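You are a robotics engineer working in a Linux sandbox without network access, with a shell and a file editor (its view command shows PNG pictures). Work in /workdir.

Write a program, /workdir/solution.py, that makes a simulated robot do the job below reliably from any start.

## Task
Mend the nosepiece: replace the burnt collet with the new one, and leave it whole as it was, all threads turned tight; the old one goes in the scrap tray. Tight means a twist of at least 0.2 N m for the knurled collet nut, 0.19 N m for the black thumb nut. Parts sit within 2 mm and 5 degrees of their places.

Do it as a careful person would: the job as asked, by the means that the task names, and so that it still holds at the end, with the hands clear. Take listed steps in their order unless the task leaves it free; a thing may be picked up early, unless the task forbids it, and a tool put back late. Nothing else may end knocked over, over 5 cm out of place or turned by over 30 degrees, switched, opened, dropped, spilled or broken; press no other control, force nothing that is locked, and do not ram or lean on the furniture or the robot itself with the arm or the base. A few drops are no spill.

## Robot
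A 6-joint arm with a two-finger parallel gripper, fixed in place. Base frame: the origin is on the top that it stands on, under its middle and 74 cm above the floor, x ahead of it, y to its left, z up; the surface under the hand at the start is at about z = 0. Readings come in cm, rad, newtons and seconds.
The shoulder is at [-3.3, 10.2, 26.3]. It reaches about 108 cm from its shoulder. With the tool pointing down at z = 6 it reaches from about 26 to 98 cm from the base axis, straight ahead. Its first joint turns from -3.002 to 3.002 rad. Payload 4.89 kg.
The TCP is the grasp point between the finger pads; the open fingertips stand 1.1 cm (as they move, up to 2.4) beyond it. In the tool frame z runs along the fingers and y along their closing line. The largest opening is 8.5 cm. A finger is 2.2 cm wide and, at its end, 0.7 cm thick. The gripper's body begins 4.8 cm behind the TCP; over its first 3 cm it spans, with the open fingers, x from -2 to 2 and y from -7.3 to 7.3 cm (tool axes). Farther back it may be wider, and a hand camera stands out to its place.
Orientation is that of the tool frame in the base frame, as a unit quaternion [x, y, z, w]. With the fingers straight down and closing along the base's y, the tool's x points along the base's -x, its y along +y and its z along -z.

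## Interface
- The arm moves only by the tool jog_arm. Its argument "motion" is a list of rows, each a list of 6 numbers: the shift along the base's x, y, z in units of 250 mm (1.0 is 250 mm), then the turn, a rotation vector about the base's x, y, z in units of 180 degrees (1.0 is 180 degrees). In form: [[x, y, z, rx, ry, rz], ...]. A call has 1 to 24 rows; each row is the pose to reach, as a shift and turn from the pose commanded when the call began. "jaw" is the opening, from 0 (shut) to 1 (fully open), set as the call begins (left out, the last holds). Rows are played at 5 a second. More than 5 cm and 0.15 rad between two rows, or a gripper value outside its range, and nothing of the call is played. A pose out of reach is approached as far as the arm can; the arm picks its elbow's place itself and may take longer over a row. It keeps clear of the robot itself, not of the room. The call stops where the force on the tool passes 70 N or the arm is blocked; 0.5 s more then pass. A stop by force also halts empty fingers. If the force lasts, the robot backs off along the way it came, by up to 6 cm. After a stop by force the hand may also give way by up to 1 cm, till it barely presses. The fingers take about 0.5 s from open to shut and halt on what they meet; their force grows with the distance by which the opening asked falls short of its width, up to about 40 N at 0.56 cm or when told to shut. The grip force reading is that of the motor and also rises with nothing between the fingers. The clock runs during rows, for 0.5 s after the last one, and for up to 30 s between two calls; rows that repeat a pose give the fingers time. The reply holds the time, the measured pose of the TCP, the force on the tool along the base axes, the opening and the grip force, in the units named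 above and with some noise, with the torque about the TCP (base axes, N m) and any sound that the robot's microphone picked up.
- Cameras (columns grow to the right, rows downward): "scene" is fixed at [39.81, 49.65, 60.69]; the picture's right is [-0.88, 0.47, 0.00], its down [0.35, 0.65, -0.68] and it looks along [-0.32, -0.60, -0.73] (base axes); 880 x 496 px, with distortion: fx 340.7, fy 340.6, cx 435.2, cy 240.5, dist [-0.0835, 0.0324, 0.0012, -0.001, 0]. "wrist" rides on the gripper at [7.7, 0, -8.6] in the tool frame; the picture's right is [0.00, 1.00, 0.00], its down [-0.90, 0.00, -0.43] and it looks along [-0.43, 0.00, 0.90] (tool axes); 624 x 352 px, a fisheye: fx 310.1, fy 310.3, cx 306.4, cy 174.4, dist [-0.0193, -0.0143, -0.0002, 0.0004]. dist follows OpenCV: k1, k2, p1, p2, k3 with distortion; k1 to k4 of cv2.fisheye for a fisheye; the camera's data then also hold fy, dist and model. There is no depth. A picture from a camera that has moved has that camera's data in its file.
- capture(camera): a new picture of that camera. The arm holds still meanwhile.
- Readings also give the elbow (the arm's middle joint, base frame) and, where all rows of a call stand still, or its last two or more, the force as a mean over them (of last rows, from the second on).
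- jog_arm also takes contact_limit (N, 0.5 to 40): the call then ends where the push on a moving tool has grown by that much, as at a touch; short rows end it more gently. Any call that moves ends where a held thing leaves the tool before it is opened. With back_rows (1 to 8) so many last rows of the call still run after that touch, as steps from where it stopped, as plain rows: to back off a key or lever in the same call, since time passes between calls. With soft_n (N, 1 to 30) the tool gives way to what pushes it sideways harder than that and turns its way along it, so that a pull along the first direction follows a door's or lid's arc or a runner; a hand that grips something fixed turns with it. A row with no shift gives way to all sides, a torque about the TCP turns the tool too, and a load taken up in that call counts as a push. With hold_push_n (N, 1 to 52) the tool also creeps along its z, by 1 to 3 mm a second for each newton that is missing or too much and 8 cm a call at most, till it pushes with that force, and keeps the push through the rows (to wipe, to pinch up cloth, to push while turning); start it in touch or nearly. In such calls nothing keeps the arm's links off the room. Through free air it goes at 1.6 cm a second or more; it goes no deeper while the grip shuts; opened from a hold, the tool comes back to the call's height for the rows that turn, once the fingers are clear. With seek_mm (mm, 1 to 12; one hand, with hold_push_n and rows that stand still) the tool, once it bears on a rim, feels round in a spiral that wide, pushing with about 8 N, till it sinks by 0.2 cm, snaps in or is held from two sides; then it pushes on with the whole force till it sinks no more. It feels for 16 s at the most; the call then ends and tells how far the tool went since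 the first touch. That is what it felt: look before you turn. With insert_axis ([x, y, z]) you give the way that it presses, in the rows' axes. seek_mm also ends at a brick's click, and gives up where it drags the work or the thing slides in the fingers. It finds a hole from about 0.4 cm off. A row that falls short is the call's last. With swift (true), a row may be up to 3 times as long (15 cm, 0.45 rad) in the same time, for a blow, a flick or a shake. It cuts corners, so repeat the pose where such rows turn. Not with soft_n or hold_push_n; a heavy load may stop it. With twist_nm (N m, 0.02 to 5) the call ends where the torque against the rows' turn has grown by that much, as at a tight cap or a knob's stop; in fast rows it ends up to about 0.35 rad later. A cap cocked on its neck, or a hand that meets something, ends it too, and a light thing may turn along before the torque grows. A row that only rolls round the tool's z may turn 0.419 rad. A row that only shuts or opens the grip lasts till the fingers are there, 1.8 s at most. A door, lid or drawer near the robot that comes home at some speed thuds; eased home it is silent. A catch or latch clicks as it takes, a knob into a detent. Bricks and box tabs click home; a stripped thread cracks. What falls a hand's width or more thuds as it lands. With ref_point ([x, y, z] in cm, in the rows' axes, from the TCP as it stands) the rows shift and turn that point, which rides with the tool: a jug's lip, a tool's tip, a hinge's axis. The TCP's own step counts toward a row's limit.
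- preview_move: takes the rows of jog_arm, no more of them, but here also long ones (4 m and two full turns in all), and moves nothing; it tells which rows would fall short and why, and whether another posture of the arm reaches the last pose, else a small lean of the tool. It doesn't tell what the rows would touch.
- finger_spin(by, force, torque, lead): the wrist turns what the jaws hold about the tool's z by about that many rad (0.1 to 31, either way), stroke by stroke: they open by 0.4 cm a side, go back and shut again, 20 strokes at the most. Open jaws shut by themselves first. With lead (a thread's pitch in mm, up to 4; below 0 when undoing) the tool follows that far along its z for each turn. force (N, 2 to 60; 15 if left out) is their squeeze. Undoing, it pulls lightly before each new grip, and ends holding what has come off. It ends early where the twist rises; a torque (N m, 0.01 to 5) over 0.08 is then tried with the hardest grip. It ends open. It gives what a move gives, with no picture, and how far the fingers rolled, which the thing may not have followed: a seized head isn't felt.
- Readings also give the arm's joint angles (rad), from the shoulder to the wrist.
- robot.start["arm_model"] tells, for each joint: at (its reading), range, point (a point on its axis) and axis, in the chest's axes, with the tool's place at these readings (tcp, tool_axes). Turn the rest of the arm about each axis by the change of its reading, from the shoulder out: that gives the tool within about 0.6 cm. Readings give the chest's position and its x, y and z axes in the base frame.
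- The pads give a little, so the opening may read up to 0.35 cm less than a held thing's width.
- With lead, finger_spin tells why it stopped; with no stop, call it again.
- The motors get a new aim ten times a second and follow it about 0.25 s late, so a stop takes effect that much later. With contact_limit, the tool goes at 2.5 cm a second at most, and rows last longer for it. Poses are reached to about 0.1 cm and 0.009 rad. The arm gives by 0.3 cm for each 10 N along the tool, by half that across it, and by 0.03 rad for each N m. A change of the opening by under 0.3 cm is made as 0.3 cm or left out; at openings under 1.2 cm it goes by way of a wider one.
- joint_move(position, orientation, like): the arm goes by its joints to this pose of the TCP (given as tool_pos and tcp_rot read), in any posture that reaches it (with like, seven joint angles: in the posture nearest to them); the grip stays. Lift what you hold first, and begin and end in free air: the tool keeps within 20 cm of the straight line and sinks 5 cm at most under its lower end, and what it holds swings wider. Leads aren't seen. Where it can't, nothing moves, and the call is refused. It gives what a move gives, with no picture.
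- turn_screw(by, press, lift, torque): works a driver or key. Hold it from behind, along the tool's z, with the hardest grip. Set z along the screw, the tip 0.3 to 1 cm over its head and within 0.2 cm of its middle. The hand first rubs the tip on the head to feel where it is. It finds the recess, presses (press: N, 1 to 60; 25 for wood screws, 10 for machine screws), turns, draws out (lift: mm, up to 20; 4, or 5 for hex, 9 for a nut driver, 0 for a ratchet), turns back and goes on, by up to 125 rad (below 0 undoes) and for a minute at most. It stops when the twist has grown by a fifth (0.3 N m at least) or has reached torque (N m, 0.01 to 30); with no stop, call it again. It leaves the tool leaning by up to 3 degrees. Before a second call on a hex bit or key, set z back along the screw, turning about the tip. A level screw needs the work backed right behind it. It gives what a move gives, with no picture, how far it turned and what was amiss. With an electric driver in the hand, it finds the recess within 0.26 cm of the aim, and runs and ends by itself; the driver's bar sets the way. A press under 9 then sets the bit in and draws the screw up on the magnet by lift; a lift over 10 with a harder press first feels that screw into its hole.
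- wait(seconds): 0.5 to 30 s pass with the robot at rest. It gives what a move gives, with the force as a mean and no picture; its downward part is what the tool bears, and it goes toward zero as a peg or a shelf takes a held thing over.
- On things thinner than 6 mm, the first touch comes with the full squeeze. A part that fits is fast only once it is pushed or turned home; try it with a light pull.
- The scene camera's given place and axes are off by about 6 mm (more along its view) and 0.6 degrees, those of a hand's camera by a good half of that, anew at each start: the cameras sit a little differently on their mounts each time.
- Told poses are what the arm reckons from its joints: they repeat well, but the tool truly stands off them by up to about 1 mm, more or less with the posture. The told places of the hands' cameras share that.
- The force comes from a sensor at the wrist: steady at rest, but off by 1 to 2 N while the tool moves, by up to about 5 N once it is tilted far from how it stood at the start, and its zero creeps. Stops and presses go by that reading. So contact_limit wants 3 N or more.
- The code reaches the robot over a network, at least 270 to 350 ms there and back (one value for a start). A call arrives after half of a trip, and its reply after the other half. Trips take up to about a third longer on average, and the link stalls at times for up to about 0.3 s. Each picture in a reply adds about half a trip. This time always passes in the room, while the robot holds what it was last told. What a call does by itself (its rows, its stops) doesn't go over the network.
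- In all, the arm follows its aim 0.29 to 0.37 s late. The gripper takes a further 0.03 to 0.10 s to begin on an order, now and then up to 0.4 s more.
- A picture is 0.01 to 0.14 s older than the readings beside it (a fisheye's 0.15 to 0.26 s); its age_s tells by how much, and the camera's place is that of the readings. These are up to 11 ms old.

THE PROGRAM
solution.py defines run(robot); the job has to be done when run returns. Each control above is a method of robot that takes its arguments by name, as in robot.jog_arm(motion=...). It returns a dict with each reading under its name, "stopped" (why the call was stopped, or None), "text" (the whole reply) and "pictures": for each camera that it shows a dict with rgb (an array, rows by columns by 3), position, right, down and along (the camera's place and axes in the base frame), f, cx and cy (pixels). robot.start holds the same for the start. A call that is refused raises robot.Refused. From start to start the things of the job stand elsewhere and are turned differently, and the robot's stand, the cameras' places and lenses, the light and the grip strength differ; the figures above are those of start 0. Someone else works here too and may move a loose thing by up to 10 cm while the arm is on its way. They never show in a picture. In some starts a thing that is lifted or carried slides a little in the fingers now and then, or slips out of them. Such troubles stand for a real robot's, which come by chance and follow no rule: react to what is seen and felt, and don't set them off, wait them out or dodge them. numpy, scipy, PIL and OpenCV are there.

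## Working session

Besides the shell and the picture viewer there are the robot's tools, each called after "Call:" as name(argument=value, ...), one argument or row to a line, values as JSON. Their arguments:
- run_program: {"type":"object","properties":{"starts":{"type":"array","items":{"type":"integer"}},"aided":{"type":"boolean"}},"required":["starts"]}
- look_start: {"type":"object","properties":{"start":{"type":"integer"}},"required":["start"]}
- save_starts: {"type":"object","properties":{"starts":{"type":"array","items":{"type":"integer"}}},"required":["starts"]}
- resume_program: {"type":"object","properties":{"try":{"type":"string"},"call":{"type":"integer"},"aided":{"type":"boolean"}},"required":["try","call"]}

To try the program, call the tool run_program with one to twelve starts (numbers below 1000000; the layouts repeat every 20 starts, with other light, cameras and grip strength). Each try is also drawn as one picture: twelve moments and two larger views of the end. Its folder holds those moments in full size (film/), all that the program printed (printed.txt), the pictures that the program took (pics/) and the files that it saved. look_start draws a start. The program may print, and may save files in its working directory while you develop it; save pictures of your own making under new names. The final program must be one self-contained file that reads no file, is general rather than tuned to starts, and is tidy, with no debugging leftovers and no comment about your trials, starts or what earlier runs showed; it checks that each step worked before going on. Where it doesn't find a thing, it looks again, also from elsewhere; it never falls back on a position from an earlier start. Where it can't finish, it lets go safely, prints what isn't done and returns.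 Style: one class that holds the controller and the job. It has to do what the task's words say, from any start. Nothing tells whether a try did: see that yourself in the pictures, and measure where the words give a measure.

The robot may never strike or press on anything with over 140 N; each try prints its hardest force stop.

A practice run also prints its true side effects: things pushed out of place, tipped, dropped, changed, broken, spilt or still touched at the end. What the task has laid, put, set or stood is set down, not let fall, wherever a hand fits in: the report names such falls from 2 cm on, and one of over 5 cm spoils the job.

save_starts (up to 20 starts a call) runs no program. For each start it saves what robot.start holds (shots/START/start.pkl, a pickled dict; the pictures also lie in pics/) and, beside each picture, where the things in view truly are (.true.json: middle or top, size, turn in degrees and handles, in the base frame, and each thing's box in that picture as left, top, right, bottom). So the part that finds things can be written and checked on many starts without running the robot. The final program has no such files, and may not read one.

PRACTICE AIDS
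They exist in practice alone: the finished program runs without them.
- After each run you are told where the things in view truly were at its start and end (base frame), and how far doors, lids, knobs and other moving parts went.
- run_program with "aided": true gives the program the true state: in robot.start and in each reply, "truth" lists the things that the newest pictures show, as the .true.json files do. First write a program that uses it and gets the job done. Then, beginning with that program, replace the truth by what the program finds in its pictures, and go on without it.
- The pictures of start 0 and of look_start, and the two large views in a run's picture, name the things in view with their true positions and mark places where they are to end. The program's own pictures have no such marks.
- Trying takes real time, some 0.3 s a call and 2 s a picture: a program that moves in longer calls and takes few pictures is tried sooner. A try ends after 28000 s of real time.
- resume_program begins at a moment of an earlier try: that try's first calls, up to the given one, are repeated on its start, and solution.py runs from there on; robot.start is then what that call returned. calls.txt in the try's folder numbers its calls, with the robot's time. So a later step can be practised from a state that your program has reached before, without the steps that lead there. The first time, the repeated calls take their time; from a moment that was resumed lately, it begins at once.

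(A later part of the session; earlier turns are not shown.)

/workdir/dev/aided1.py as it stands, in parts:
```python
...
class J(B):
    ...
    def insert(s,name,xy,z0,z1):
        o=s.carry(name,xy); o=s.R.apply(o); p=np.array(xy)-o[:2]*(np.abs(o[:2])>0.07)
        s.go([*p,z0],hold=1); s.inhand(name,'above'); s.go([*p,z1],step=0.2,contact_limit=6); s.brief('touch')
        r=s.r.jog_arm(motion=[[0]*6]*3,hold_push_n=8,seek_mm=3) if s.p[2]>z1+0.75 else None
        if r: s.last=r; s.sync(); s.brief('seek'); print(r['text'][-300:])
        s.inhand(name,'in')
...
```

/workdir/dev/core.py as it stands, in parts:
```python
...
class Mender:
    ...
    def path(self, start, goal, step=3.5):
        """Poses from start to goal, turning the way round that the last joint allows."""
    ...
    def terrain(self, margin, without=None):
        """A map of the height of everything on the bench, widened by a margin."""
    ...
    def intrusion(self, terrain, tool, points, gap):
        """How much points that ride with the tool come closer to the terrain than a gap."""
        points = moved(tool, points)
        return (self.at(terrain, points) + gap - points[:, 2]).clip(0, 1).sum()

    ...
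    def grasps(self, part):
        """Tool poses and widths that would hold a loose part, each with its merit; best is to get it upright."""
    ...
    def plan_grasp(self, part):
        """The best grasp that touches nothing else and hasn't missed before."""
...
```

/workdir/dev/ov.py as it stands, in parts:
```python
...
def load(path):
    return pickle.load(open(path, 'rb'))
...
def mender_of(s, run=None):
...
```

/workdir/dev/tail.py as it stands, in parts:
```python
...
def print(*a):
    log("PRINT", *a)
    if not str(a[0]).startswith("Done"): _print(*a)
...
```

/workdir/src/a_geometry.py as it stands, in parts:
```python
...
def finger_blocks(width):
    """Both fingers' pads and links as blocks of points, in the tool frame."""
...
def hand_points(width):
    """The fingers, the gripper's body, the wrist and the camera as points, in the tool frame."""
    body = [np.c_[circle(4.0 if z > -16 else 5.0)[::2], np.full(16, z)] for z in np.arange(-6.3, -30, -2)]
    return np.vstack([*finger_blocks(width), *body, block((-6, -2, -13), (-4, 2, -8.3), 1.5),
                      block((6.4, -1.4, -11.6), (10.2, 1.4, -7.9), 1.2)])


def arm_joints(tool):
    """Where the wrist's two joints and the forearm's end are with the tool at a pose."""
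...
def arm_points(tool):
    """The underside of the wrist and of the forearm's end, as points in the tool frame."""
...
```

```bash
cd /workdir; for s in 0 19; do echo "--- $s"; grep -v "settle left\|free?" runs/018_start$s/log.txt | cut -c1-200 | tail -32; done
```

```text
--- 0
t   24 s005   sight scrap tray 0.68 at [23.59 13.51  1.53] tilt 0 err [ 0.35 -0.07  1.1 ] true tilt None n12 2.7s
t   24 s005   sight collet holder 0.55 at [20.01 -1.95  1.13] tilt 0 err [ 0.18 -0.03  0.  ] true tilt 0 n11 2.4s
t   24 s005   sight collet holder 0.25 at [17.3  -4.63  1.12] tilt 0 err [2.9  2.65 0.  ] true tilt 0 n1 0.6s
t   24 s005   sight collet holder 0.24 at [17.28  0.69  1.12] tilt 0 err [ 2.91 -2.68  0.  ] true tilt 0 n1 0.5s
t   24 s005   sight new collet 0.62 at [ 1.71 -9.84  1.99] tilt 0 err [ 0.21  0.01 -0.  ] true tilt 0 n16 3.6s
t   55 s009 survey 55s stand [75.14  9.96 -0.01] yaw 179.95 [75.0, 10.0, 7.6] mount [ 0.14 -0.08  0.6 ] [-0.39  0.09 -0.16]
t   55 s009 == set_aside left thumb nut calls 12
t  170 s011   slide left thumb nut 0.00 at [ -9.5  -11.77   8.11] tilt 0 err [0.03 0.02 0.12] true tilt 0
t  176 s011   felt 4 z 3.27 base 0.09 [0.0, 0.0, 0.0]
t  178 s011   release left thumb nut at [ -9.43 -11.82   1.18] tilt 0
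PRINT Done: take the left thumb nut off.
t  179 s011 == set_aside right thumb nut calls 67
t  288 s011   DROP right thumb nut [ 5.26 -1.31 14.25]
PRINT Trying again: dropped right thumb nut.
t  306 s014   sight right thumb nut 0.23 at [ 3.11 25.89  1.32] tilt 92 err [-12.59 -37.63   0.22] true tilt 0 n16 0.5s
t  306 s014   sight right thumb nut 0.35 at [ 19.38 -36.51   1.63] tilt 140 err [-28.8   24.79   0.44] true tilt 0 n16 0.4s
t  326 s017   identify right thumb nut 0.00 None n15 0.4s
t  344 s020   sight right thumb nut 0.40 at [13.98 -0.27  2.87] tilt 56 err [-23.44 -11.45   1.72] true tilt 0 n16 1.1s
t  363 s023   identify right thumb nut 0.14 at [15.49 -0.04  1.15] tilt 92 err [-24.95 -11.69  -0.01] true tilt 0 n37 1.1s
t  381 s026   sight right thumb nut 0.20 at [-15.75 -37.19   1.16] tilt 126 err [ 6.33 25.43  0.08] true tilt 0 n16 0.5s
t  400 s029   sight right thumb nut 0.28 at [-52.93 -36.99   1.18] tilt 140 err [43.5  25.21  0.21] true tilt 0 n7 0.3s
t  419 s032   sight right thumb nut 0.38 at [24.78  9.    1.77] tilt 52 err [-34.25 -20.72   0.6 ] true tilt 0 n16 0.5s
t  439 s035   identify right thumb nut 0.10 at [22.3   2.66  3.21] tilt 85 err [-31.77 -14.38   2.04] true tilt 0 n15 0.6s
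t  478 s041   sight right thumb nut 0.24 at [-10.02  23.64   3.56] tilt 64 err [  0.54 -35.39   2.49] true tilt 0 n12 0.6s
t  478 s041   sight right thumb nut 0.25 at [24.12 -0.03  1.18] tilt 88 err [-33.58 -11.69   0.  ] true tilt 0 n16 0.8s
t  478 s041   sight right thumb nut 0.24 at [16.51 -0.05  1.07] tilt 83 err [-25.97 -11.68  -0.09] true tilt 0 n16 0.5s
t  478 s041   sight right thumb nut 0.23 at [-5.16  1.93  1.54] tilt 158 err [ -4.3  -13.68   0.45] true tilt 0 n16 0.5s
PRINT Stopped: the right thumb nut is nowhere to be seen. Not done: take the right thumb nut off; take the foot off; take the collet nut off; put the burnt collet in the scrap tray; put the new collet
--- 19
t  234 s019   release left thumb nut at [-13.82  -9.     1.18] tilt 0
PRINT Done: take the left thumb nut off.
t  236 s019 == set_aside right thumb nut calls 88
t  348 s019   DROP right thumb nut [ 5.56 -1.97 14.13]
PRINT Trying again: dropped right thumb nut.
t  366 s022   sight right thumb nut 0.27 at [ 20.93 -36.04   2.05] tilt 139 err [-34.84  26.99   1.07] true tilt 0 n16 0.5s
t  366 s022   sight right thumb nut 0.25 at [ 16.67 -35.98   2.07] tilt 137 err [-30.57  26.94   1.09] true tilt 0 n12 0.3s
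t  366 s022   sight right thumb nut 0.26 at [ 9.76 25.17  2.54] tilt 107 err [11.67  3.3   1.26] true tilt 90 n16 0.6s
t  366 s022   sight right thumb nut 0.29 at [ 8.93 22.64  3.93] tilt 108 err [12.5   5.84  2.65] true tilt 90 n11 0.5s
t  388 s025   identify right thumb nut 0.11 at [ 6.45 22.03  2.72] tilt 33 err [14.98  6.45  1.43] true tilt 90 n37 1.1s
t  406 s028   sight right thumb nut 0.33 at [14.81 -0.73  1.58] tilt 59 err [-28.64  -8.31   0.54] true tilt 0 n16 0.6s
t  406 s028   sight right thumb nut 0.45 at [21.13  7.01  1.07] tilt 66 err [ 0.26 21.44 -0.16] true tilt 90 n16 0.7s
t  425 s031   identify right thumb nut 0.17 at [23.93  0.3   1.07] tilt 109 err [-2.55 28.14 -0.15] true tilt 90 n37 1.1s
t  442 s034   identify right thumb nut 0.20 at [15.56 -0.34  0.99] tilt 91 err [ 5.81 28.81 -0.24] true tilt 90 n37 1.8s
t  460 s037   sight right thumb nut 0.32 at [22.03  6.8   1.89] tilt 129 err [-0.64 21.65  0.66] true tilt 90 n16 0.6s
t  460 s037   sight right thumb nut 0.30 at [20.72  8.22  1.17] tilt 57 err [ 0.67 20.23 -0.07] true tilt 90 n16 0.6s
t  460 s037   sight right thumb nut 0.25 at [20.85  8.17  1.59] tilt 112 err [ 0.54 20.29  0.35] true tilt 90 n5 0.3s
t  480 s040   identify right thumb nut 0.16 at [18.85  0.79  2.15] tilt 87 err [ 2.52 27.67  0.92] true tilt 90 n37 1.1s
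t  496 s043   identify right thumb nut 0.10 at [17.59 13.27  2.42] tilt 85 err [ 3.82 15.19  1.17] true tilt 90 n37 1.1s
t  515 s046   sight right thumb nut 0.22 at [  5.13 -37.23   1.27] tilt 120 err [-19.04  28.22   0.27] true tilt 0 n16 0.5s
t  515 s046   sight right thumb nut 0.27 at [  6.92 -37.21   1.24] tilt 121 err [-20.83  28.19   0.25] true tilt 0 n4 0.2s
t  534 s049   sight right thumb nut 0.29 at [ 24.12 -37.21   1.04] tilt 131 err [-38.03  28.16   0.08] true tilt 0 n11 0.4s
t  555 s052   identify right thumb nut 0.00 None n25 0.5s
t  575 s055   sight right thumb nut 0.33 at [11.59 26.49  1.17] tilt 112 err [ 9.84  1.98 -0.11] true tilt 90 n16 0.6s
t  575 s055   sight right thumb nut 0.24 at [ 8.42 25.4   4.04] tilt 129 err [13.01  3.08  2.76] true tilt 90 n16 0.6s
t  575 s055   sight right thumb nut 0.22 at [ 7.18 22.65  1.91] tilt 75 err [14.25  5.83  0.63] true tilt 90 n13 0.5s
t  596 s058   identify right thumb nut 0.18 at [ 9.49 26.07  1.78] tilt 51 err [11.94  2.41  0.5 ] true tilt 90 n37 2.1s
t  616 s061   sight right thumb nut 0.27 at [21.77 27.62  1.99] tilt 112 err [-0.33  0.83  0.73] true tilt 90 n16 0.6s
t  616 s061   sight right thumb nut 0.32 at [24.08 -0.36  1.16] tilt 97 err [-2.71 28.8  -0.06] true tilt 90 n16 0.9s
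t  616 s061   sight right thumb nut 0.28 at [-4.56  1.45  1.52] tilt 47 err [ -9.26 -10.44   0.45] true tilt 0 n16 0.8s
t  636 s064   identify right thumb nut 0.17 at [24.27 -0.5   1.29] tilt 102 err [-2.9  28.95  0.07] true tilt 90 n37 2.0s
PRINT Stopped: the right thumb nut is nowhere to be seen. Not done: take the right thumb nut off; take the foot off; take the collet nut off; put the burnt collet in the scrap tray; put the new collet
```

```bash
cd /workdir && for s in 13; do echo "--- $s"; grep -v "settle left\|free?" runs/018_start$s/log.txt | cut -c1-200 | sed -n '/put_on new/,$p' | head -90; done
```

```text
--- 13
t  754 s045 == put_on new collet calls 304
t  772 s048   identify new collet 0.00 at [-14.22   4.82   2.08] tilt 0 err [-0.01 -0.07  0.04] true tilt 0 n1 0.1s
t  792 s051   sight new collet 0.66 at [-14.23   4.74   2.02] tilt 0 err [-0.01 -0.15 -0.01] true tilt 0 n16 1.0s
t  814 s054   identify new collet 0.68 at [-14.21   4.76   2.03] tilt 0 err [ 0.   -0.13 -0.01] true tilt 0 n37 1.6s
t  814 s054   plan new collet w 1.2 z 4.67 slant 0 pitch 0 [ 0.   -0.    4.68] q6 0.03 intr 0.00 1.2s
t  827 s055   still new collet True at [-14.21   4.76   2.03] tilt 0 err [ 0.   -0.13 -0.01] true tilt 0
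t  836 s056   still new collet True at [-14.21   4.76   2.03] tilt 0 err [ 0.   -0.13 -0.01] true tilt 0
t  842 s056   DROP new collet [-8.54  2.88 14.22]
PRINT Trying again: dropped new collet.
t  864 s059   sight new collet 0.45 at [-10.72   2.74   0.76] tilt 95 err [-0.01 -0.06 -0.07] true tilt 97 n16 0.8s
t  886 s062   identify new collet 0.44 at [-10.66   2.76   0.81] tilt 97 err [ 0.05 -0.04 -0.02] true tilt 97 n37 1.7s
t  886 s062   plan new collet w 1.2 z 2.64 slant 45 pitch 52 [-1.87  0.    4.14] q6 -0.32 intr 0.00 0.2s
t  901 s063   still new collet True at [-10.66   2.76   0.81] tilt 97 err [ 0.05 -0.04 -0.02] true tilt 97
t  910 s064   still new collet True at [-10.66   2.76   0.81] tilt 97 err [ 0.05 -0.04 -0.02] true tilt 97
t  922 s066   slide new collet 0.33 at [ 16.62 -13.25   8.71] tilt 0 err [-0.    0.01 -0.28] true tilt 1
t  928 s066   felt 4 z 4.12 base -0.27 [1.2, 0.1, 0.6]
t  930 s066   release new collet at [ 16.71 -13.21   1.72] tilt 0
t  948 s069   identify new collet 0.67 at [ 16.67 -13.35   1.99] tilt 0 err [ 0.05 -0.1   0.  ] true tilt 0 n37 1.6s
t  948 s069   plan new collet w 1.2 z 4.49 slant 45 pitch 45 [-2.07  0.    4.27] q6 1.53 intr 0.00 0.4s
t  963 s070   still new collet True at [ 16.67 -13.35   1.99] tilt 0 err [ 0.05 -0.1   0.  ] true tilt 0
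t  972 s071   still new collet True at [ 16.67 -13.35   1.99] tilt 0 err [ 0.05 -0.1   0.  ] true tilt 0
t  978 s073   slide new collet 0.26 at [ 16.58 -13.15   8.74] tilt 0 err [-0.04 -0.09 -0.25] true tilt 1
t  985 s073   felt 4 z 4.45 base -0.25 [1.5, -0.2, 0.9]
t  986 s073   release new collet at [ 16.74 -13.21   1.74] tilt 1
t 1004 s076   identify new collet 0.68 at [ 16.72 -13.19   2.  ] tilt 0 err [-0.   -0.14  0.01] true tilt 0 n37 1.6s
t 1004 s076   plan new collet w 1.2 z 4.50 slant 45 pitch 45 [-2.07  0.    4.27] q6 1.53 intr 0.00 0.4s
t 1024 s077   still new collet True at [ 16.72 -13.19   2.  ] tilt 0 err [-0.   -0.14  0.01] true tilt 0
t 1029 s078   still new collet True at [ 16.72 -13.19   2.  ] tilt 0 err [-0.   -0.14  0.01] true tilt 0
t 1035 s080   slide new collet 0.00 at [ 16.68 -13.19   9.02] tilt 0 err [-0.04 -0.12  0.03] true tilt 1
t 1041 s080   felt 4 z 4.53 base 0.04 [0.8, -0.3, 0.5]
t 1043 s080   release new collet at [ 16.7  -13.21   2.02] tilt 0
t 1061 s083   identify new collet 0.69 at [ 16.69 -13.23   1.98] tilt 0 err [-0.03 -0.09 -0.  ] true tilt 0 n37 1.6s
t 1061 s083   plan new collet w 1.2 z 4.48 slant 45 pitch 45 [-2.07  0.    4.27] q6 1.53 intr 0.00 0.4s
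t 1081 s084   still new collet True at [ 16.69 -13.23   1.98] tilt 0 err [-0.03 -0.09 -0.  ] true tilt 0
t 1090 s085   still new collet True at [ 16.69 -13.23   1.98] tilt 0 err [-0.03 -0.09 -0.  ] true tilt 0
t 1096 s087   slide new collet 0.47 at [ 16.68 -13.24   8.55] tilt 0 err [-0.04 -0.07 -0.44] true tilt 1
t 1103 s087   felt 4 z 4.46 base -0.45 [0.7, -0.1, 0.6]
t 1104 s087   release new collet at [ 16.69 -13.2    1.54] tilt 0
t 1122 s090   identify new collet 0.66 at [ 16.7  -13.2    1.98] tilt 0 err [-0.02 -0.15 -0.01] true tilt 0 n37 1.5s
t 1122 s090   plan new collet w 1.2 z 4.48 slant 45 pitch 45 [-2.07  0.    4.27] q6 1.53 intr 0.00 0.4s
t 1137 s091   still new collet True at [ 16.7  -13.2    1.98] tilt 0 err [-0.02 -0.15 -0.01] true tilt 0
t 1146 s092   still new collet True at [ 16.7  -13.2    1.98] tilt 0 err [-0.02 -0.15 -0.01] true tilt 0
t 1152 s094   slide new collet 0.00 at [ 16.68 -13.2    8.96] tilt 0 err [-0.04 -0.14 -0.03] true tilt 1
t 1159 s094   felt 4 z 4.44 base 0.02 [1.6, -0.1, 0.3]
t 1160 s094   release new collet at [ 16.65 -13.24   2.  ] tilt 0
t 1179 s097   identify new collet 0.65 at [ 16.65 -13.27   2.  ] tilt 0 err [ 0.03 -0.12  0.01] true tilt 0 n37 1.6s
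t 1179 s097   plan new collet w 1.2 z 4.50 slant 45 pitch 45 [-2.07 -0.    4.27] q6 1.53 intr 0.00 0.4s
t 1198 s098   still new collet True at [ 16.65 -13.27   2.  ] tilt 0 err [ 0.03 -0.12  0.01] true tilt 0
t 1207 s099   still new collet True at [ 16.65 -13.27   2.  ] tilt 0 err [ 0.03 -0.12  0.01] true tilt 0
t 1213 s101   slide new collet 0.00 at [ 16.64 -13.23   9.04] tilt 0 err [ 0.02 -0.07  0.05] true tilt 1
t 1220 s101   felt 4 z 4.57 base 0.02 [1.6, -0.4, 0.5]
t 1221 s101   release new collet at [ 16.66 -13.18   2.  ] tilt 0
t 1240 s104   identify new collet 0.68 at [ 16.67 -13.17   2.  ] tilt 0 err [ 0.05 -0.13  0.01] true tilt 0 n37 1.6s
t 1240 s104   plan new collet w 1.2 z 4.49 slant 45 pitch 45 [-2.07  0.    4.27] q6 1.53 intr 0.00 0.4s
t 1255 s105   still new collet True at [ 16.67 -13.17   2.  ] tilt 0 err [ 0.05 -0.13  0.01] true tilt 0
t 1262 s106   still new collet True at [ 16.67 -13.17   2.  ] tilt 0 err [ 0.05 -0.13  0.01] true tilt 0
t 1268 s106   DROP new collet [ 15.87 -14.52  11.43]
PRINT Trying again: dropped new collet.
t 1288 s109   sight new collet 0.41 at [ 13.14 -14.98   0.77] tilt 95 err [ 0.01 -0.13 -0.01] true tilt 97 n16 0.9s
t 1309 s112   identify new collet 0.44 at [ 13.14 -14.97   0.82] tilt 95 err [ 0.02 -0.12  0.03] true tilt 97 n37 1.8s
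t 1309 s112   plan new collet w 1.2 z 2.73 slant 45 pitch 50 [1.8  0.   4.23] q6 2.26 intr 0.00 0.4s
t 1322 s113   still new collet True at [ 13.14 -14.97   0.82] tilt 95 err [ 0.02 -0.12  0.03] true tilt 97
t 1331 s114   still new collet True at [ 13.14 -14.97   0.82] tilt 95 err [ 0.02 -0.12  0.03] true tilt 97
t 1337 s114   DROP new collet [ 11.09 -16.     8.14]
PRINT Trying again: dropped new collet.
t 1357 s117   sight new collet 0.35 at [  7.28 -17.83   0.81] tilt 96 err [-0.05 -0.17  0.03] true tilt 97 n16 0.9s
t 1378 s120   identify new collet 0.47 at [  7.28 -17.81   0.8 ] tilt 96 err [-0.04 -0.15  0.02] true tilt 97 n37 2.0s
t 1378 s120   plan new collet w 1.2 z 2.63 slant 0 pitch 96 [ 3.06 -0.    1.6 ] q6 -0.87 intr 0.00 0.2s
t 1395 s121   still new collet True at [  7.28 -17.81   0.8 ] tilt 96 err [-0.04 -0.15  0.02] true tilt 97
t 1404 s122   still new collet True at [  7.28 -17.81   0.8 ] tilt 96 err [-0.04 -0.15  0.02] true tilt 97
t 1415 s124   slide new collet 0.00 at [ 10.89 -20.22   7.88] tilt 90 err [ 0.05 -0.04  0.01] true tilt 91
t 1421 s124   felt 4 z 2.76 base 0.87 [0.3, 0.3, 0.1]
t 1423 s124   release new collet at [ 10.84 -20.21   0.85] tilt 90
t 1441 s127   identify new collet 0.45 at [ 10.78 -20.34   0.82] tilt 97 err [ 0.05 -0.08  0.05] true tilt 97 n37 1.7s
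t 1441 s127   plan new collet w 1.2 z 2.73 slant 45 pitch 52 [1.84 0.   4.17] q6 1.37 intr 0.00 0.2s
t 1460 s128   still new collet True at [ 10.78 -20.34   0.82] tilt 97 err [ 0.05 -0.08  0.05] true tilt 97
t 1469 s129   still new collet True at [ 10.78 -20.34   0.82] tilt 97 err [ 0.05 -0.08  0.05] true tilt 97
t 1481 s131   slide new collet 0.00 at [ 16.63 -13.24   8.97] tilt 0 err [0.01 0.03 0.08] true tilt 1
t 1487 s131   felt 4 z 4.15 base 0.14 [1.8, -0.3, 0.0]
t 1488 s131   release new collet at [ 16.66 -13.23   2.13] tilt 0
t 1511 s134   identify new collet 0.66 at [ 16.65 -13.33   1.97] tilt 0 err [ 0.03 -0.08 -0.01] true tilt 0 n37 1.1s
t 1511 s134   plan new collet w 1.2 z 4.47 slant 45 pitch 45 [-2.07 -0.    4.27] q6 1.53 intr 0.00 0.3s
t 1519 s135   still new collet True at [ 16.65 -13.33   1.97] tilt 0 err [ 0.03 -0.08 -0.01] true tilt 0
t 1528 s136   still new collet True at [ 16.65 -13.33   1.97] tilt 0 err [ 0.03 -0.08 -0.01] true tilt 0
t 1534 s138   slide new collet 0.00 at [ 16.64 -13.23   9.  ] tilt 0 err [-0.08 -0.07  0.02] true tilt 0
t 1540 s138   felt 4 z 4.53 base -0.01 [1.2, -0.4, 0.7]
t 1542 s138   release new collet at [ 16.7  -13.19   1.98] tilt 1
t 1560 s141   identify new collet 0.70 at [ 16.73 -13.19   2.  ] tilt 0 err [ 0.01 -0.14  0.01] true tilt 0 n37 1.5s
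t 1560 s141   plan new collet w 1.2 z 4.49 slant 45 pitch 45 [-2.07  0.    4.27] q6 1.53 intr 0.00 0.3s
t 1579 s142   still new collet True at [ 16.73 -13.19   2.  ] tilt 0 err [ 0.01 -0.14  0.01] true tilt 0
```

```bash
cd /workdir && for f in runs/01[2-8]_*/log.txt; do grep -A4 -H "slipped out" $f | grep -m2 "slipped\|sight\|identify" | cut -c1-170; done; echo; head -5 runs/018_start3/calls.txt | cut -c1-300; grep -v "settle left\|free?" runs/018_start3/log.txt | cut -c1-200 | sed -n '/screw_on left/,$p' | head -20
```

```text
runs/013_start2/log.txt:PRINT Trying again: the collet nut slipped out of the fingers.
runs/014_start2/log.txt:PRINT Trying again: the left thumb nut slipped out of the fingers.
runs/014_start2/log.txt-t  188 s012   identify left thumb nut 0.27 at [ -9.24 -11.73   0.84] tilt 24 err [-0.25  0.03 -0.33] true tilt 65 n25 0.7s
runs/014_start6/log.txt:PRINT Trying again: the foot slipped out of the fingers.
runs/014_start6/log.txt-t  340 s014   identify foot 0.78 at [ 0.33 -9.65  0.93] tilt 0 err [0.07 0.03 0.02] true tilt 0 n29 1.7s
runs/017_start3/log.txt:PRINT Trying again: the left thumb nut slipped out of the fingers.
runs/017_start3/log.txt-t  200 s012   sight left thumb nut 0.67 at [-7.61 -8.36  1.21] tilt 0 err [-0.02 -0.09  0.06] true tilt 0 n16 0.8s
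runs/017_start5/log.txt:PRINT Trying again: the foot slipped out of the fingers.
runs/017_start5/log.txt-t  896 s057   sight foot 0.82 at [  7.34 -25.01   0.89] tilt 0 err [ 0.03 -0.07 -0.09] true tilt 0 n16 1.6s
runs/017_start7/log.txt:PRINT Trying again: the foot slipped out of the fingers.
runs/017_start7/log.txt-t  352 s014   sight foot 0.26 at [19.73 -3.25  1.16] tilt 180 err [-19.79   3.12  -6.39] true tilt 0 n16 1.0s
runs/018_start3/log.txt:PRINT Trying again: the collet nut slipped out of the fingers.
runs/018_start3/log.txt-t  861 s060   sight collet nut 0.55 at [-9.14  4.58  1.48] tilt 91 err [ 0.01 -0.12 -0.03] true tilt 90 n16 1.1s

1 1.6 s jog_arm
2 5.1 s jog_arm
3 5.5 s capture
4 11.6 s jog_arm
5 11.9 s capture
t 1369 s113 == screw_on left thumb nut calls 539
t 1388 s116   identify left thumb nut 0.67 at [ -9.43 -11.75   1.14] tilt 0 err [-0.01 -0.09  0.05] true tilt 0 n37 1.9s
t 1388 s116   plan left thumb nut w 2.6 z 3.22 slant 0 pitch 0 [0.   0.   3.18] q6 0.04 intr 0.00 1.0s
t 1404 s117   still left thumb nut True at [ -9.43 -11.75   1.14] tilt 0 err [-0.01 -0.09  0.05] true tilt 0
t 1410 s118   still left thumb nut True at [ -9.43 -11.75   1.14] tilt 0 err [-0.01 -0.09  0.05] true tilt 0
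PRINT Trying again: the left thumb nut slipped out of the fingers.
t 1434 s121   sight left thumb nut 0.27 at [14.57 -0.21  1.21] tilt 92 err [ -5.11 -11.53   0.12] true tilt 0 n16 0.9s
t 1453 s124   sight left thumb nut 0.33 at [14.8  -0.08  1.66] tilt 60 err [ -5.34 -11.66   0.57] true tilt 0 n16 0.7s
t 1453 s124   sight left thumb nut 0.21 at [-6.1  28.    3.79] tilt 84 err [ 15.57 -39.74   2.67] true tilt 0 n16 0.4s
t 1453 s124   sight left thumb nut 0.34 at [-1.82 12.11  3.79] tilt 74 err [ 11.28 -23.85   2.68] true tilt 0 n16 0.5s
t 1473 s127   identify left thumb nut 0.10 at [-7.01 11.7   3.44] tilt 99 err [ 16.47 -23.44   2.33] true tilt 0 n9 0.5s
t 1491 s130   identify left thumb nut 0.17 at [17.59 -2.45  0.9 ] tilt 90 err [-8.13 -9.29 -0.18] true tilt 0 n37 1.1s
t 1510 s133   sight left thumb nut 0.20 at [-2.49  9.87  3.78] tilt 125 err [ 11.96 -21.61   2.67] true tilt 0 n16 0.6s
t 1510 s133   sight left thumb nut 0.24 at [14.8  -0.42  1.61] tilt 62 err [ -5.34 -11.32   0.52] true tilt 0 n16 0.6s
t 1549 s139   sight left thumb nut 0.34 at [16.41 15.32  1.75] tilt 111 err [ -6.95 -27.06   0.65] true tilt 0 n16 0.6s
t 1549 s139   sight left thumb nut 0.28 at [19.63 15.52  1.65] tilt 127 err [-10.17 -27.26   0.55] true tilt 0 n16 0.6s
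t 1569 s142   identify left thumb nut 0.05 at [16.13 15.57  1.76] tilt 127 err [ -6.67 -27.31   0.66] true tilt 0 n1 0.1s
t 1586 s145   sight left thumb nut 0.26 at [-3.1   1.1   1.47] tilt 118 err [ 12.56 -12.84   0.37] true tilt 0 n16 0.6s
t 1609 s148   sight left thumb nut 0.34 at [22.68 -0.55  1.37] tilt 106 err [-13.22 -11.2    0.28] true tilt 0 n16 0.6s
t 1609 s148   sight left thumb nut 0.35 at [15.71 -0.4   0.95] tilt 96 err [ -6.25 -11.34  -0.14] true tilt 0 n16 0.6s
```

```bash
cd /workdir && grep -v "settle left\|free?" runs/018_start9/log.txt | cut -c1-200 | sed -n '/screw_on left/,$p' | head -30;  grep -v "settle left\|free?" runs/018_start9/log.txt | cut -c1-200 | sed -n '/DROP left/,$p' | head -8
```

```text
t 1135 s081 == screw_on left thumb nut calls 446
t 1154 s084   identify left thumb nut 0.52 at [-25.21   3.92   1.22] tilt 65 err [-0.01 -0.12  0.  ] true tilt 65 n37 1.6s
t 1154 s084   plan left thumb nut w 2.2 z 3.05 slant 50 pitch 90 [-0.75  1.1   2.14] q6 -2.56 intr 0.55 0.5s
t 1173 s085   still left thumb nut False at [-25.21   3.92   1.22] tilt 65 err [-0.01 -0.12  0.  ] true tilt 65
PRINT Trying again: the left thumb nut has moved.
t 1193 s088   identify left thumb nut 0.55 at [-25.21   3.94   1.13] tilt 65 err [-0.01 -0.14 -0.08] true tilt 65 n37 1.6s
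t 1193 s088   plan left thumb nut w 2.2 z 3.16 slant 50 pitch 90 [-0.9   1.1   2.29] q6 -2.56 intr 0.21 0.8s
t 1207 s088   STOP stopped in row 10: the arm was blocked; the commanded pose is now the measured one [97.92 -3.52 13.74]
PRINT Trying again: the arm was stopped: stopped in row 10: the arm was blocked; the commanded pose is now the measured one.
t 1230 s091   identify left thumb nut 0.54 at [-25.21   3.93   1.22] tilt 65 err [-0.   -0.13  0.  ] true tilt 65 n37 1.2s
t 1230 s091   plan left thumb nut w 2.2 z 3.25 slant 50 pitch 90 [-0.9   1.1   2.29] q6 -2.56 intr 0.08 0.5s
t 1244 s091   STOP stopped in row 10: the arm was blocked (forearm on something outside); the commanded pose is now the measured one [97.95 -3.46 13.74]
PRINT Trying again: the arm was stopped: stopped in row 10: the arm was blocked (forearm on something outside); the commanded pose is now the measured one.
t 1266 s094   identify left thumb nut 0.51 at [-25.2    3.91   1.25] tilt 65 err [-0.02 -0.11  0.03] true tilt 65 n37 1.6s
t 1266 s094   plan left thumb nut w 2.2 z 3.28 slant 50 pitch 90 [-0.9   1.1   2.29] q6 -2.56 intr 0.06 0.8s
t 1281 s094   STOP stopped in row 10: the arm was blocked (forearm on something outside); the commanded pose is now the measured one [98.01 -3.43 13.65]
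PRINT Trying again: the arm was stopped: stopped in row 10: the arm was blocked (forearm on something outside); the commanded pose is now the measured one.
t 1303 s097   identify left thumb nut 0.55 at [-25.19   3.91   1.23] tilt 65 err [-0.03 -0.11  0.01] true tilt 65 n37 1.6s
t 1303 s097   plan left thumb nut w 2.2 z 3.26 slant 50 pitch 90 [-0.9   1.1   2.29] q6 -2.56 intr 0.08 0.7s
t 1318 s097   STOP stopped in row 10: the arm was blocked (forearm on something outside); the commanded pose is now the measured one [98.05 -3.22 14.76]
PRINT Trying again: the arm was stopped: stopped in row 10: the arm was blocked (forearm on something outside); the commanded pose is now the measured one.
t 1340 s100   identify left thumb nut 0.53 at [-25.21   3.92   1.24] tilt 65 err [-0.01 -0.12  0.02] true tilt 65 n37 1.7s
t 1340 s100   plan left thumb nut w 2.2 z 3.18 slant 50 pitch 90 [-0.75  1.1   2.29] q6 -2.56 intr 0.16 0.8s
t 1354 s100   STOP stopped in row 10: the arm was blocked (forearm on something outside); the commanded pose is now the measured one [97.88 -3.42 13.77]
PRINT Trying again: the arm was stopped: stopped in row 10: the arm was blocked (forearm on something outside); the commanded pose is now the measured one.
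t 1376 s103   identify left thumb nut 0.52 at [-25.2    3.92   1.22] tilt 65 err [-0.02 -0.12 -0.  ] true tilt 65 n37 1.5s
t 1376 s103   plan left thumb nut w 2.2 z 3.25 slant 50 pitch 90 [-0.9   1.1   2.29] q6 -2.57 intr 0.08 0.6s
t 1391 s103   STOP stopped in row 10: the arm was blocked (forearm on something outside); the commanded pose is now the measured one [97.88 -3.48 13.77]
PRINT Trying again: the arm was stopped: stopped in row 10: the arm was blocked (forearm on something outside); the commanded pose is now the measured one.
t 1413 s106   identify left thumb nut 0.54 at [-25.2    3.92   1.23] tilt 65 err [-0.02 -0.12  0.02] true tilt 65 n37 1.5s
t  178 s009   DROP left thumb nut [-6.44 -4.31 14.24]
PRINT Trying again: dropped left thumb nut.
t  198 s012   sight left thumb nut 0.51 at [-25.13   3.93   1.34] tilt 66 err [-0.09 -0.12  0.12] true tilt 65 n16 0.6s
t  198 s012   sight left thumb nut 0.24 at [13.87 -3.49  1.34] tilt 49 err [-9.07  3.49 -7.27] true tilt 0 n16 0.5s
t  198 s012   sight left thumb nut 0.49 at [13.46 -0.49  1.62] tilt 53 err [-8.67  0.48 -6.99] true tilt 0 n16 0.5s
t  198 s012   sight left thumb nut 0.29 at [  7.72 -36.89   1.47] tilt 22 err [-2.84 36.87 -7.17] true tilt 0 n12 0.4s
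t  217 s015   identify left thumb nut 0.54 at [-25.21   3.91   1.23] tilt 65 err [-0.   -0.11  0.01] true tilt 65 n37 2.0s
PRINT Done: take the left thumb nut off.
```

View /workdir/runs/018_start9/film.png

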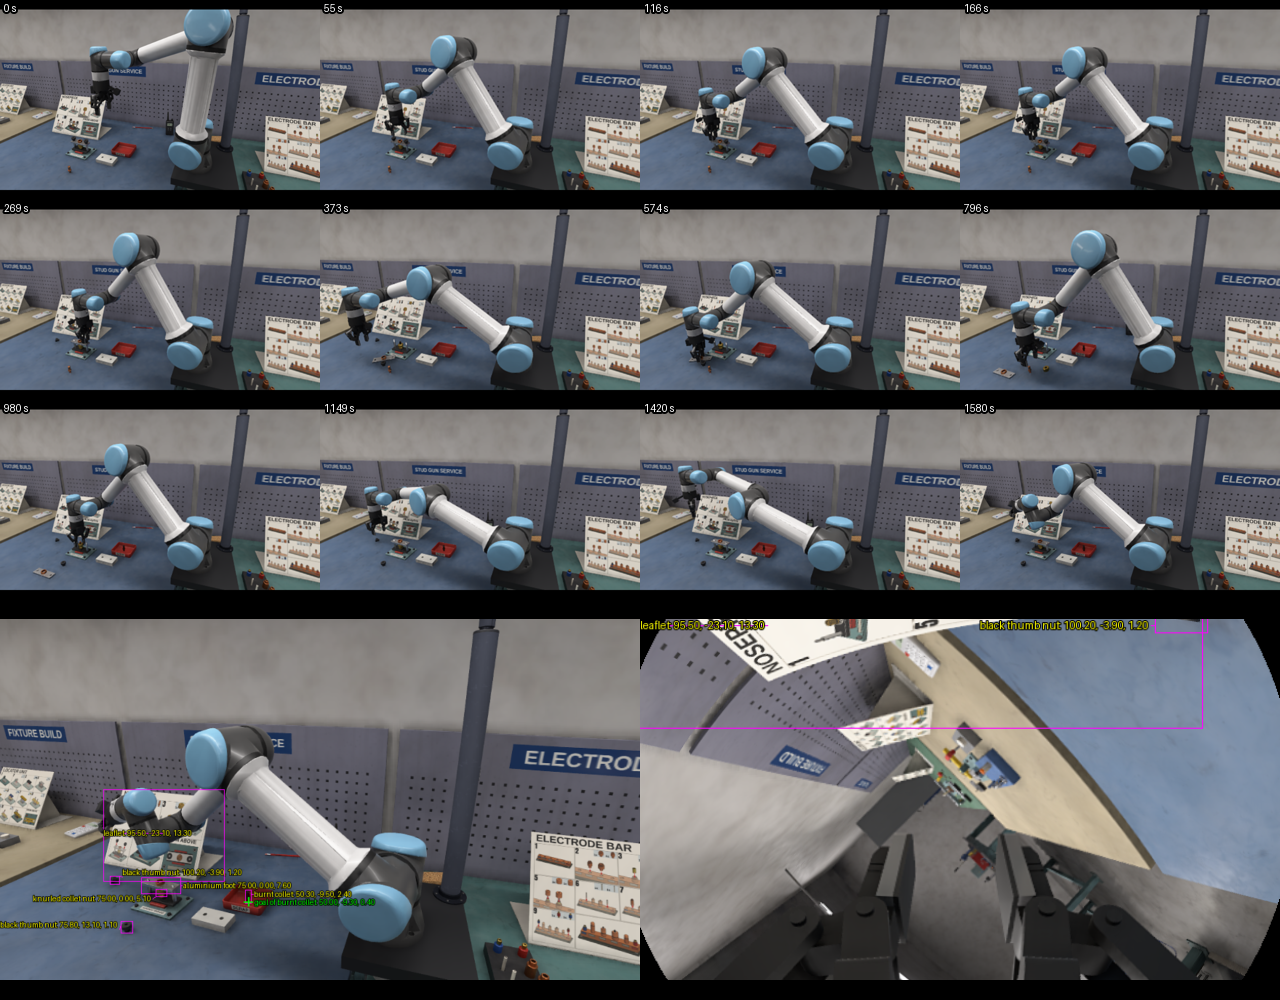

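```bash
cd /workdir && cat > /tmp/v5.py <<'E'
import sys,time; sys.path.insert(0,'/workdir/dev')
from ov import *
np.set_printoptions(precision=2, suppress=True, linewidth=200)
run='runs/018_start9'
s=load(run+'/s085.pkl'); m=mender_of(s,run); part=m.by_name['left thumb nut']
print(part.pose, s['tool'])
tool,w=m.plan_grasp(part); print(tool,w, np.array(arm_joints(tool)))
tight=m.terrain(0.15,part)
seen=set()
for merit,tool,width in sorted(m.grasps(part),key=lambda g:-g[0]):
    k=tuple(tool[:3,2].round(2))+tuple(tool[:3,1].round(2))
    if k in seen: continue
    seen.add(k)
    pts=np.vstack([*finger_blocks(width)[::4], hand_points(width + 1.1)])
    print(round(merit,2),width,tool[:3,2],tool[:3,1],m.intrusion(tight,tool,pts,0.1).round(2),m.intrusion(tight,tool,arm_points(tool),0.1).round(2),np.array(arm_joints(tool)).ravel())
E
python3 /tmp/v5.py; ls runs/018_start9/film
```

```text
[[ 0.14 -0.85  0.5  99.64]
 [ 0.41  0.51  0.76 -4.85]
 [-0.9   0.1   0.42  0.74]
 [ 0.    0.    0.    1.  ]] [[ 0.42 -0.5   0.76 98.85]
 [-0.64 -0.76 -0.14 -4.21]
 [ 0.64 -0.43 -0.64  8.06]
 [ 0.    0.    0.    1.  ]]
[[ 0.42 -0.5   0.75 98.96]
 [-0.64 -0.76 -0.14 -4.29]
 [ 0.64 -0.42 -0.64  3.15]
 [ 0.    0.    0.    1.  ]] 2.2 [[ 80.7   -0.88  18.66]
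 [ 74.41   0.34  10.98]
 [ 71.98 -12.12  10.98]]
-3.04 2.6 [ 0.39  0.59 -0.71] [ 0.83 -0.55  0.  ] 141.57 38.04 [ 90.43 -18.77  19.62  81.32 -15.19  17.58  76.68 -27.01  17.58]
-3.16 2.6 [ 0.39  0.59 -0.71] [-0.83  0.55  0.  ] 203.57 38.04 [ 90.43 -18.77  19.62  81.32 -15.19  17.58  76.68 -27.01  17.58]
-3.51 2.2 [ 0.23  0.35 -0.91] [0.5  0.76 0.42] 74.13 34.0 [ 94.19 -13.09  24.53  84.71 -10.18  23.23  80.98 -22.32  23.23]
-3.51 2.2 [ 0.75 -0.14 -0.64] [-0.5  -0.76 -0.42] 31.12 2.49 [ 80.77  -0.39  17.7   74.47   0.79  10.02  72.13 -11.69  10.02]
-3.58 2.2 [ 0.75 -0.14 -0.64] [0.5  0.76 0.42] 31.12 2.49 [ 80.77  -0.39  17.7   74.47   0.79  10.02  72.13 -11.69  10.02]
00_0s.png
01_55s.png
02_116s.png
03_166s.png
04_269s.png
05_373s.png
06_574s.png
07_796s.png
08_980s.png
09_1149s.png
10_1420s.png
11_1580s.png
```

View /workdir/runs/018_start9/ground.png

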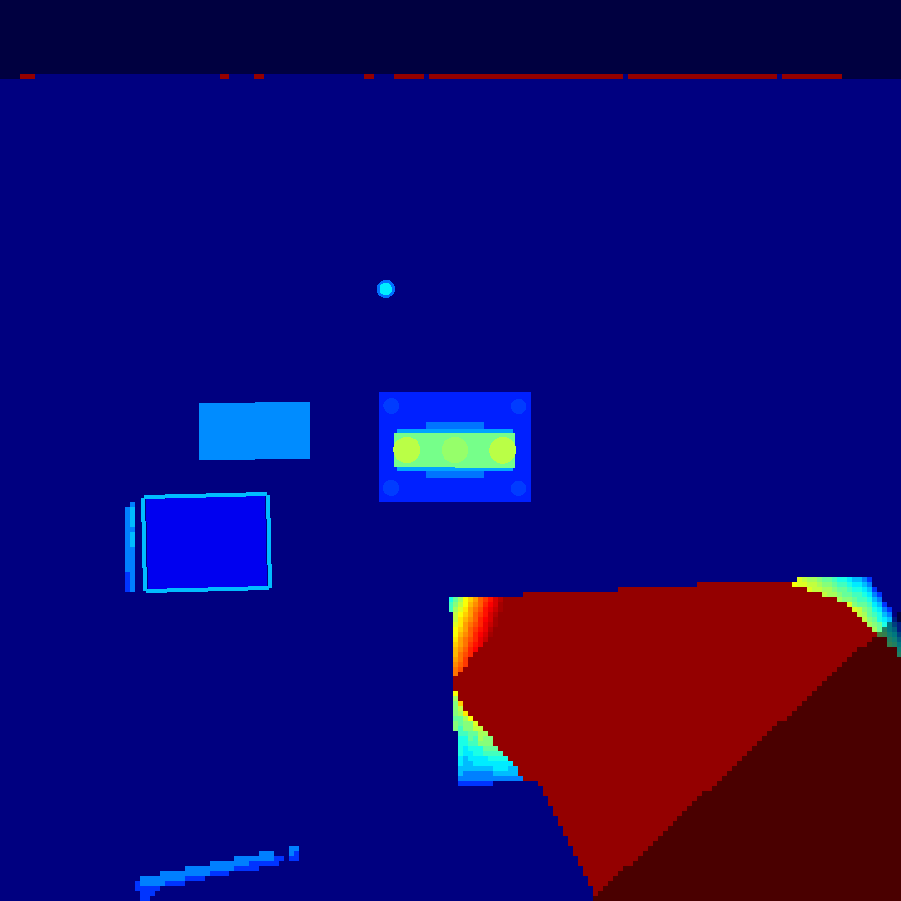

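```bash
cd /workdir && for f in runs/018_*/log.txt; do awk '/DROP/{print FILENAME, $0; w=1} w&&/identify/&&($0 ~ / 0\.[4-9][0-9] at/){print "      ", $0; w=0}' $f | cut -c1-170; done; sed -n '/def grasps/,/def plan_grasp/p' src/c_job.py | head -5
```

```text
runs/018_start0/log.txt t  288 s011   DROP right thumb nut [ 5.26 -1.31 14.25]
runs/018_start13/log.txt t  180 s009   DROP left thumb nut [-6.55 -4.31 14.18]
       t  219 s015   identify left thumb nut 0.66 at [-19.03  -4.7    1.1 ] tilt 180 err [-0.04 -0.09 -0.01] true tilt 180 n37 1.2s
runs/018_start13/log.txt t  477 s019   DROP collet nut [-0.02  0.07 12.86]
       t  513 s025   identify collet nut 0.65 at [0.01 0.01 5.59] tilt 0 err [ 0.01 -0.1  -0.03] true tilt 0 n39 1.3s
runs/018_start13/log.txt t  554 s025   DROP collet nut [ 0.01  0.04 12.9 ]
       t  590 s031   identify collet nut 0.66 at [-0.01  0.02  5.57] tilt 0 err [-0.01 -0.09 -0.06] true tilt 0 n39 1.4s
runs/018_start13/log.txt t  637 s031   DROP collet nut [  3.35 -17.24  12.86]
       t  676 s037   identify collet nut 0.71 at [  3.47 -17.17   0.88] tilt 0 err [ 0.04 -0.1  -0.  ] true tilt 0 n37 1.2s
runs/018_start13/log.txt t  842 s056   DROP new collet [-8.54  2.88 14.22]
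       t  886 s062   identify new collet 0.44 at [-10.66   2.76   0.81] tilt 97 err [ 0.05 -0.04 -0.02] true tilt 97 n37 1.7s
runs/018_start13/log.txt t 1268 s106   DROP new collet [ 15.87 -14.52  11.43]
       t 1309 s112   identify new collet 0.44 at [ 13.14 -14.97   0.82] tilt 95 err [ 0.02 -0.12  0.03] true tilt 97 n37 1.8s
runs/018_start13/log.txt t 1337 s114   DROP new collet [ 11.09 -16.     8.14]
       t 1378 s120   identify new collet 0.47 at [  7.28 -17.81   0.8 ] tilt 96 err [-0.04 -0.15  0.02] true tilt 97 n37 2.0s
runs/018_start18/log.txt t  825 s048   DROP foot [-0.04  0.03 13.52]
       t  868 s054   identify foot 0.69 at [-0.01 -0.02  7.5 ] tilt 0 err [-0.06 -0.01 -0.17] true tilt 0 n39 2.6s
runs/018_start19/log.txt t  168 s009   DROP left thumb nut [-9.27 -4.52 14.19]
       t  206 s015   identify left thumb nut 0.62 at [-9.33 -4.63  1.17] tilt 0 err [-0.   -0.05  0.1 ] true tilt 0 n37 1.2s
runs/018_start19/log.txt t  348 s019   DROP right thumb nut [ 5.56 -1.97 14.13]
runs/018_start3/log.txt t  174 s009   DROP left thumb nut [-4.83 -0.04 14.17]
       t  212 s015   identify left thumb nut 0.74 at [-4.79  0.    9.31] tilt 0 err [-0.04 -0.05  0.02] true tilt 0 n39 1.3s
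runs/018_start3/log.txt t  378 s017   DROP right thumb nut [ 7.8  -7.68 14.18]
       t  418 s023   identify right thumb nut 0.63 at [ 7.85 -7.6   1.1 ] tilt 0 err [-0.09 -0.04  0.01] true tilt 0 n37 1.1s
runs/018_start3/log.txt t  634 s034   DROP burnt collet [14.76 17.26 12.95]
       t  675 s040   identify burnt collet 0.64 at [14.69 17.29  2.45] tilt 0 err [-0.03 -0.03  0.04] true tilt 0 n37 1.9s
runs/018_start3/log.txt t  913 s065   DROP collet nut [-16.68  -9.07  10.45]
       t  951 s071   identify collet nut 0.58 at [-16.7   -8.99   1.56] tilt 90 err [-0.04 -0.05  0.07] true tilt 90 n37 1.7s
runs/018_start3/log.txt t  988 s073   DROP collet nut [-17.64 -10.32   9.5 ]
       t 1025 s079   identify collet nut 0.75 at [-19.37  -8.93   0.91] tilt 0 err [-0.07 -0.01  0.01] true tilt 0 n37 1.3s
runs/018_start3/log.txt t 1327 s107   DROP foot [-0.03 -0.01 13.23]
       t 1369 s113   identify foot 0.73 at [0.02 0.   7.54] tilt 0 err [-0.06 -0.05 -0.06] true tilt 0 n39 2.7s
runs/018_start9/log.txt t  178 s009   DROP left thumb nut [-6.44 -4.31 14.24]
       t  217 s015   identify left thumb nut 0.54 at [-25.21   3.91   1.23] tilt 65 err [-0.   -0.11  0.01] true tilt 65 n37 2.0s
runs/018_start9/log.txt t  371 s017   DROP foot [-6.85 -6.63 13.55]
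       t  415 s023   identify foot 0.71 at [-4.17 -9.64  1.39] tilt 6 err [-0.01 -0.11 -0.04] true tilt 5 n37 1.6s
runs/018_start9/log.txt t  441 s025   DROP foot [ -6.83 -10.89   9.66]
       t  484 s031   identify foot 0.71 at [ -6.18 -10.22   0.95] tilt 0 err [-0.01 -0.04 -0.07] true tilt 0 n37 1.9s
runs/018_start9/log.txt t  514 s033   DROP foot [ -6.18 -10.17   9.  ]
       t  556 s039   identify foot 0.72 at [ -6.21 -10.09   0.99] tilt 0 err [ 0.03 -0.06 -0.04] true tilt 0 n37 1.8s
    def grasps(self, part):
        """Tool poses and widths that would hold a loose part, each with its merit; best is to get it upright."""
        deepest = np.mean(part.band) - part.pinch
        for turn, width, line in self.ways_to_grip(part):
            tip, pads = tip_length(width), np.vstack(finger_blocks(width)[::4])
```

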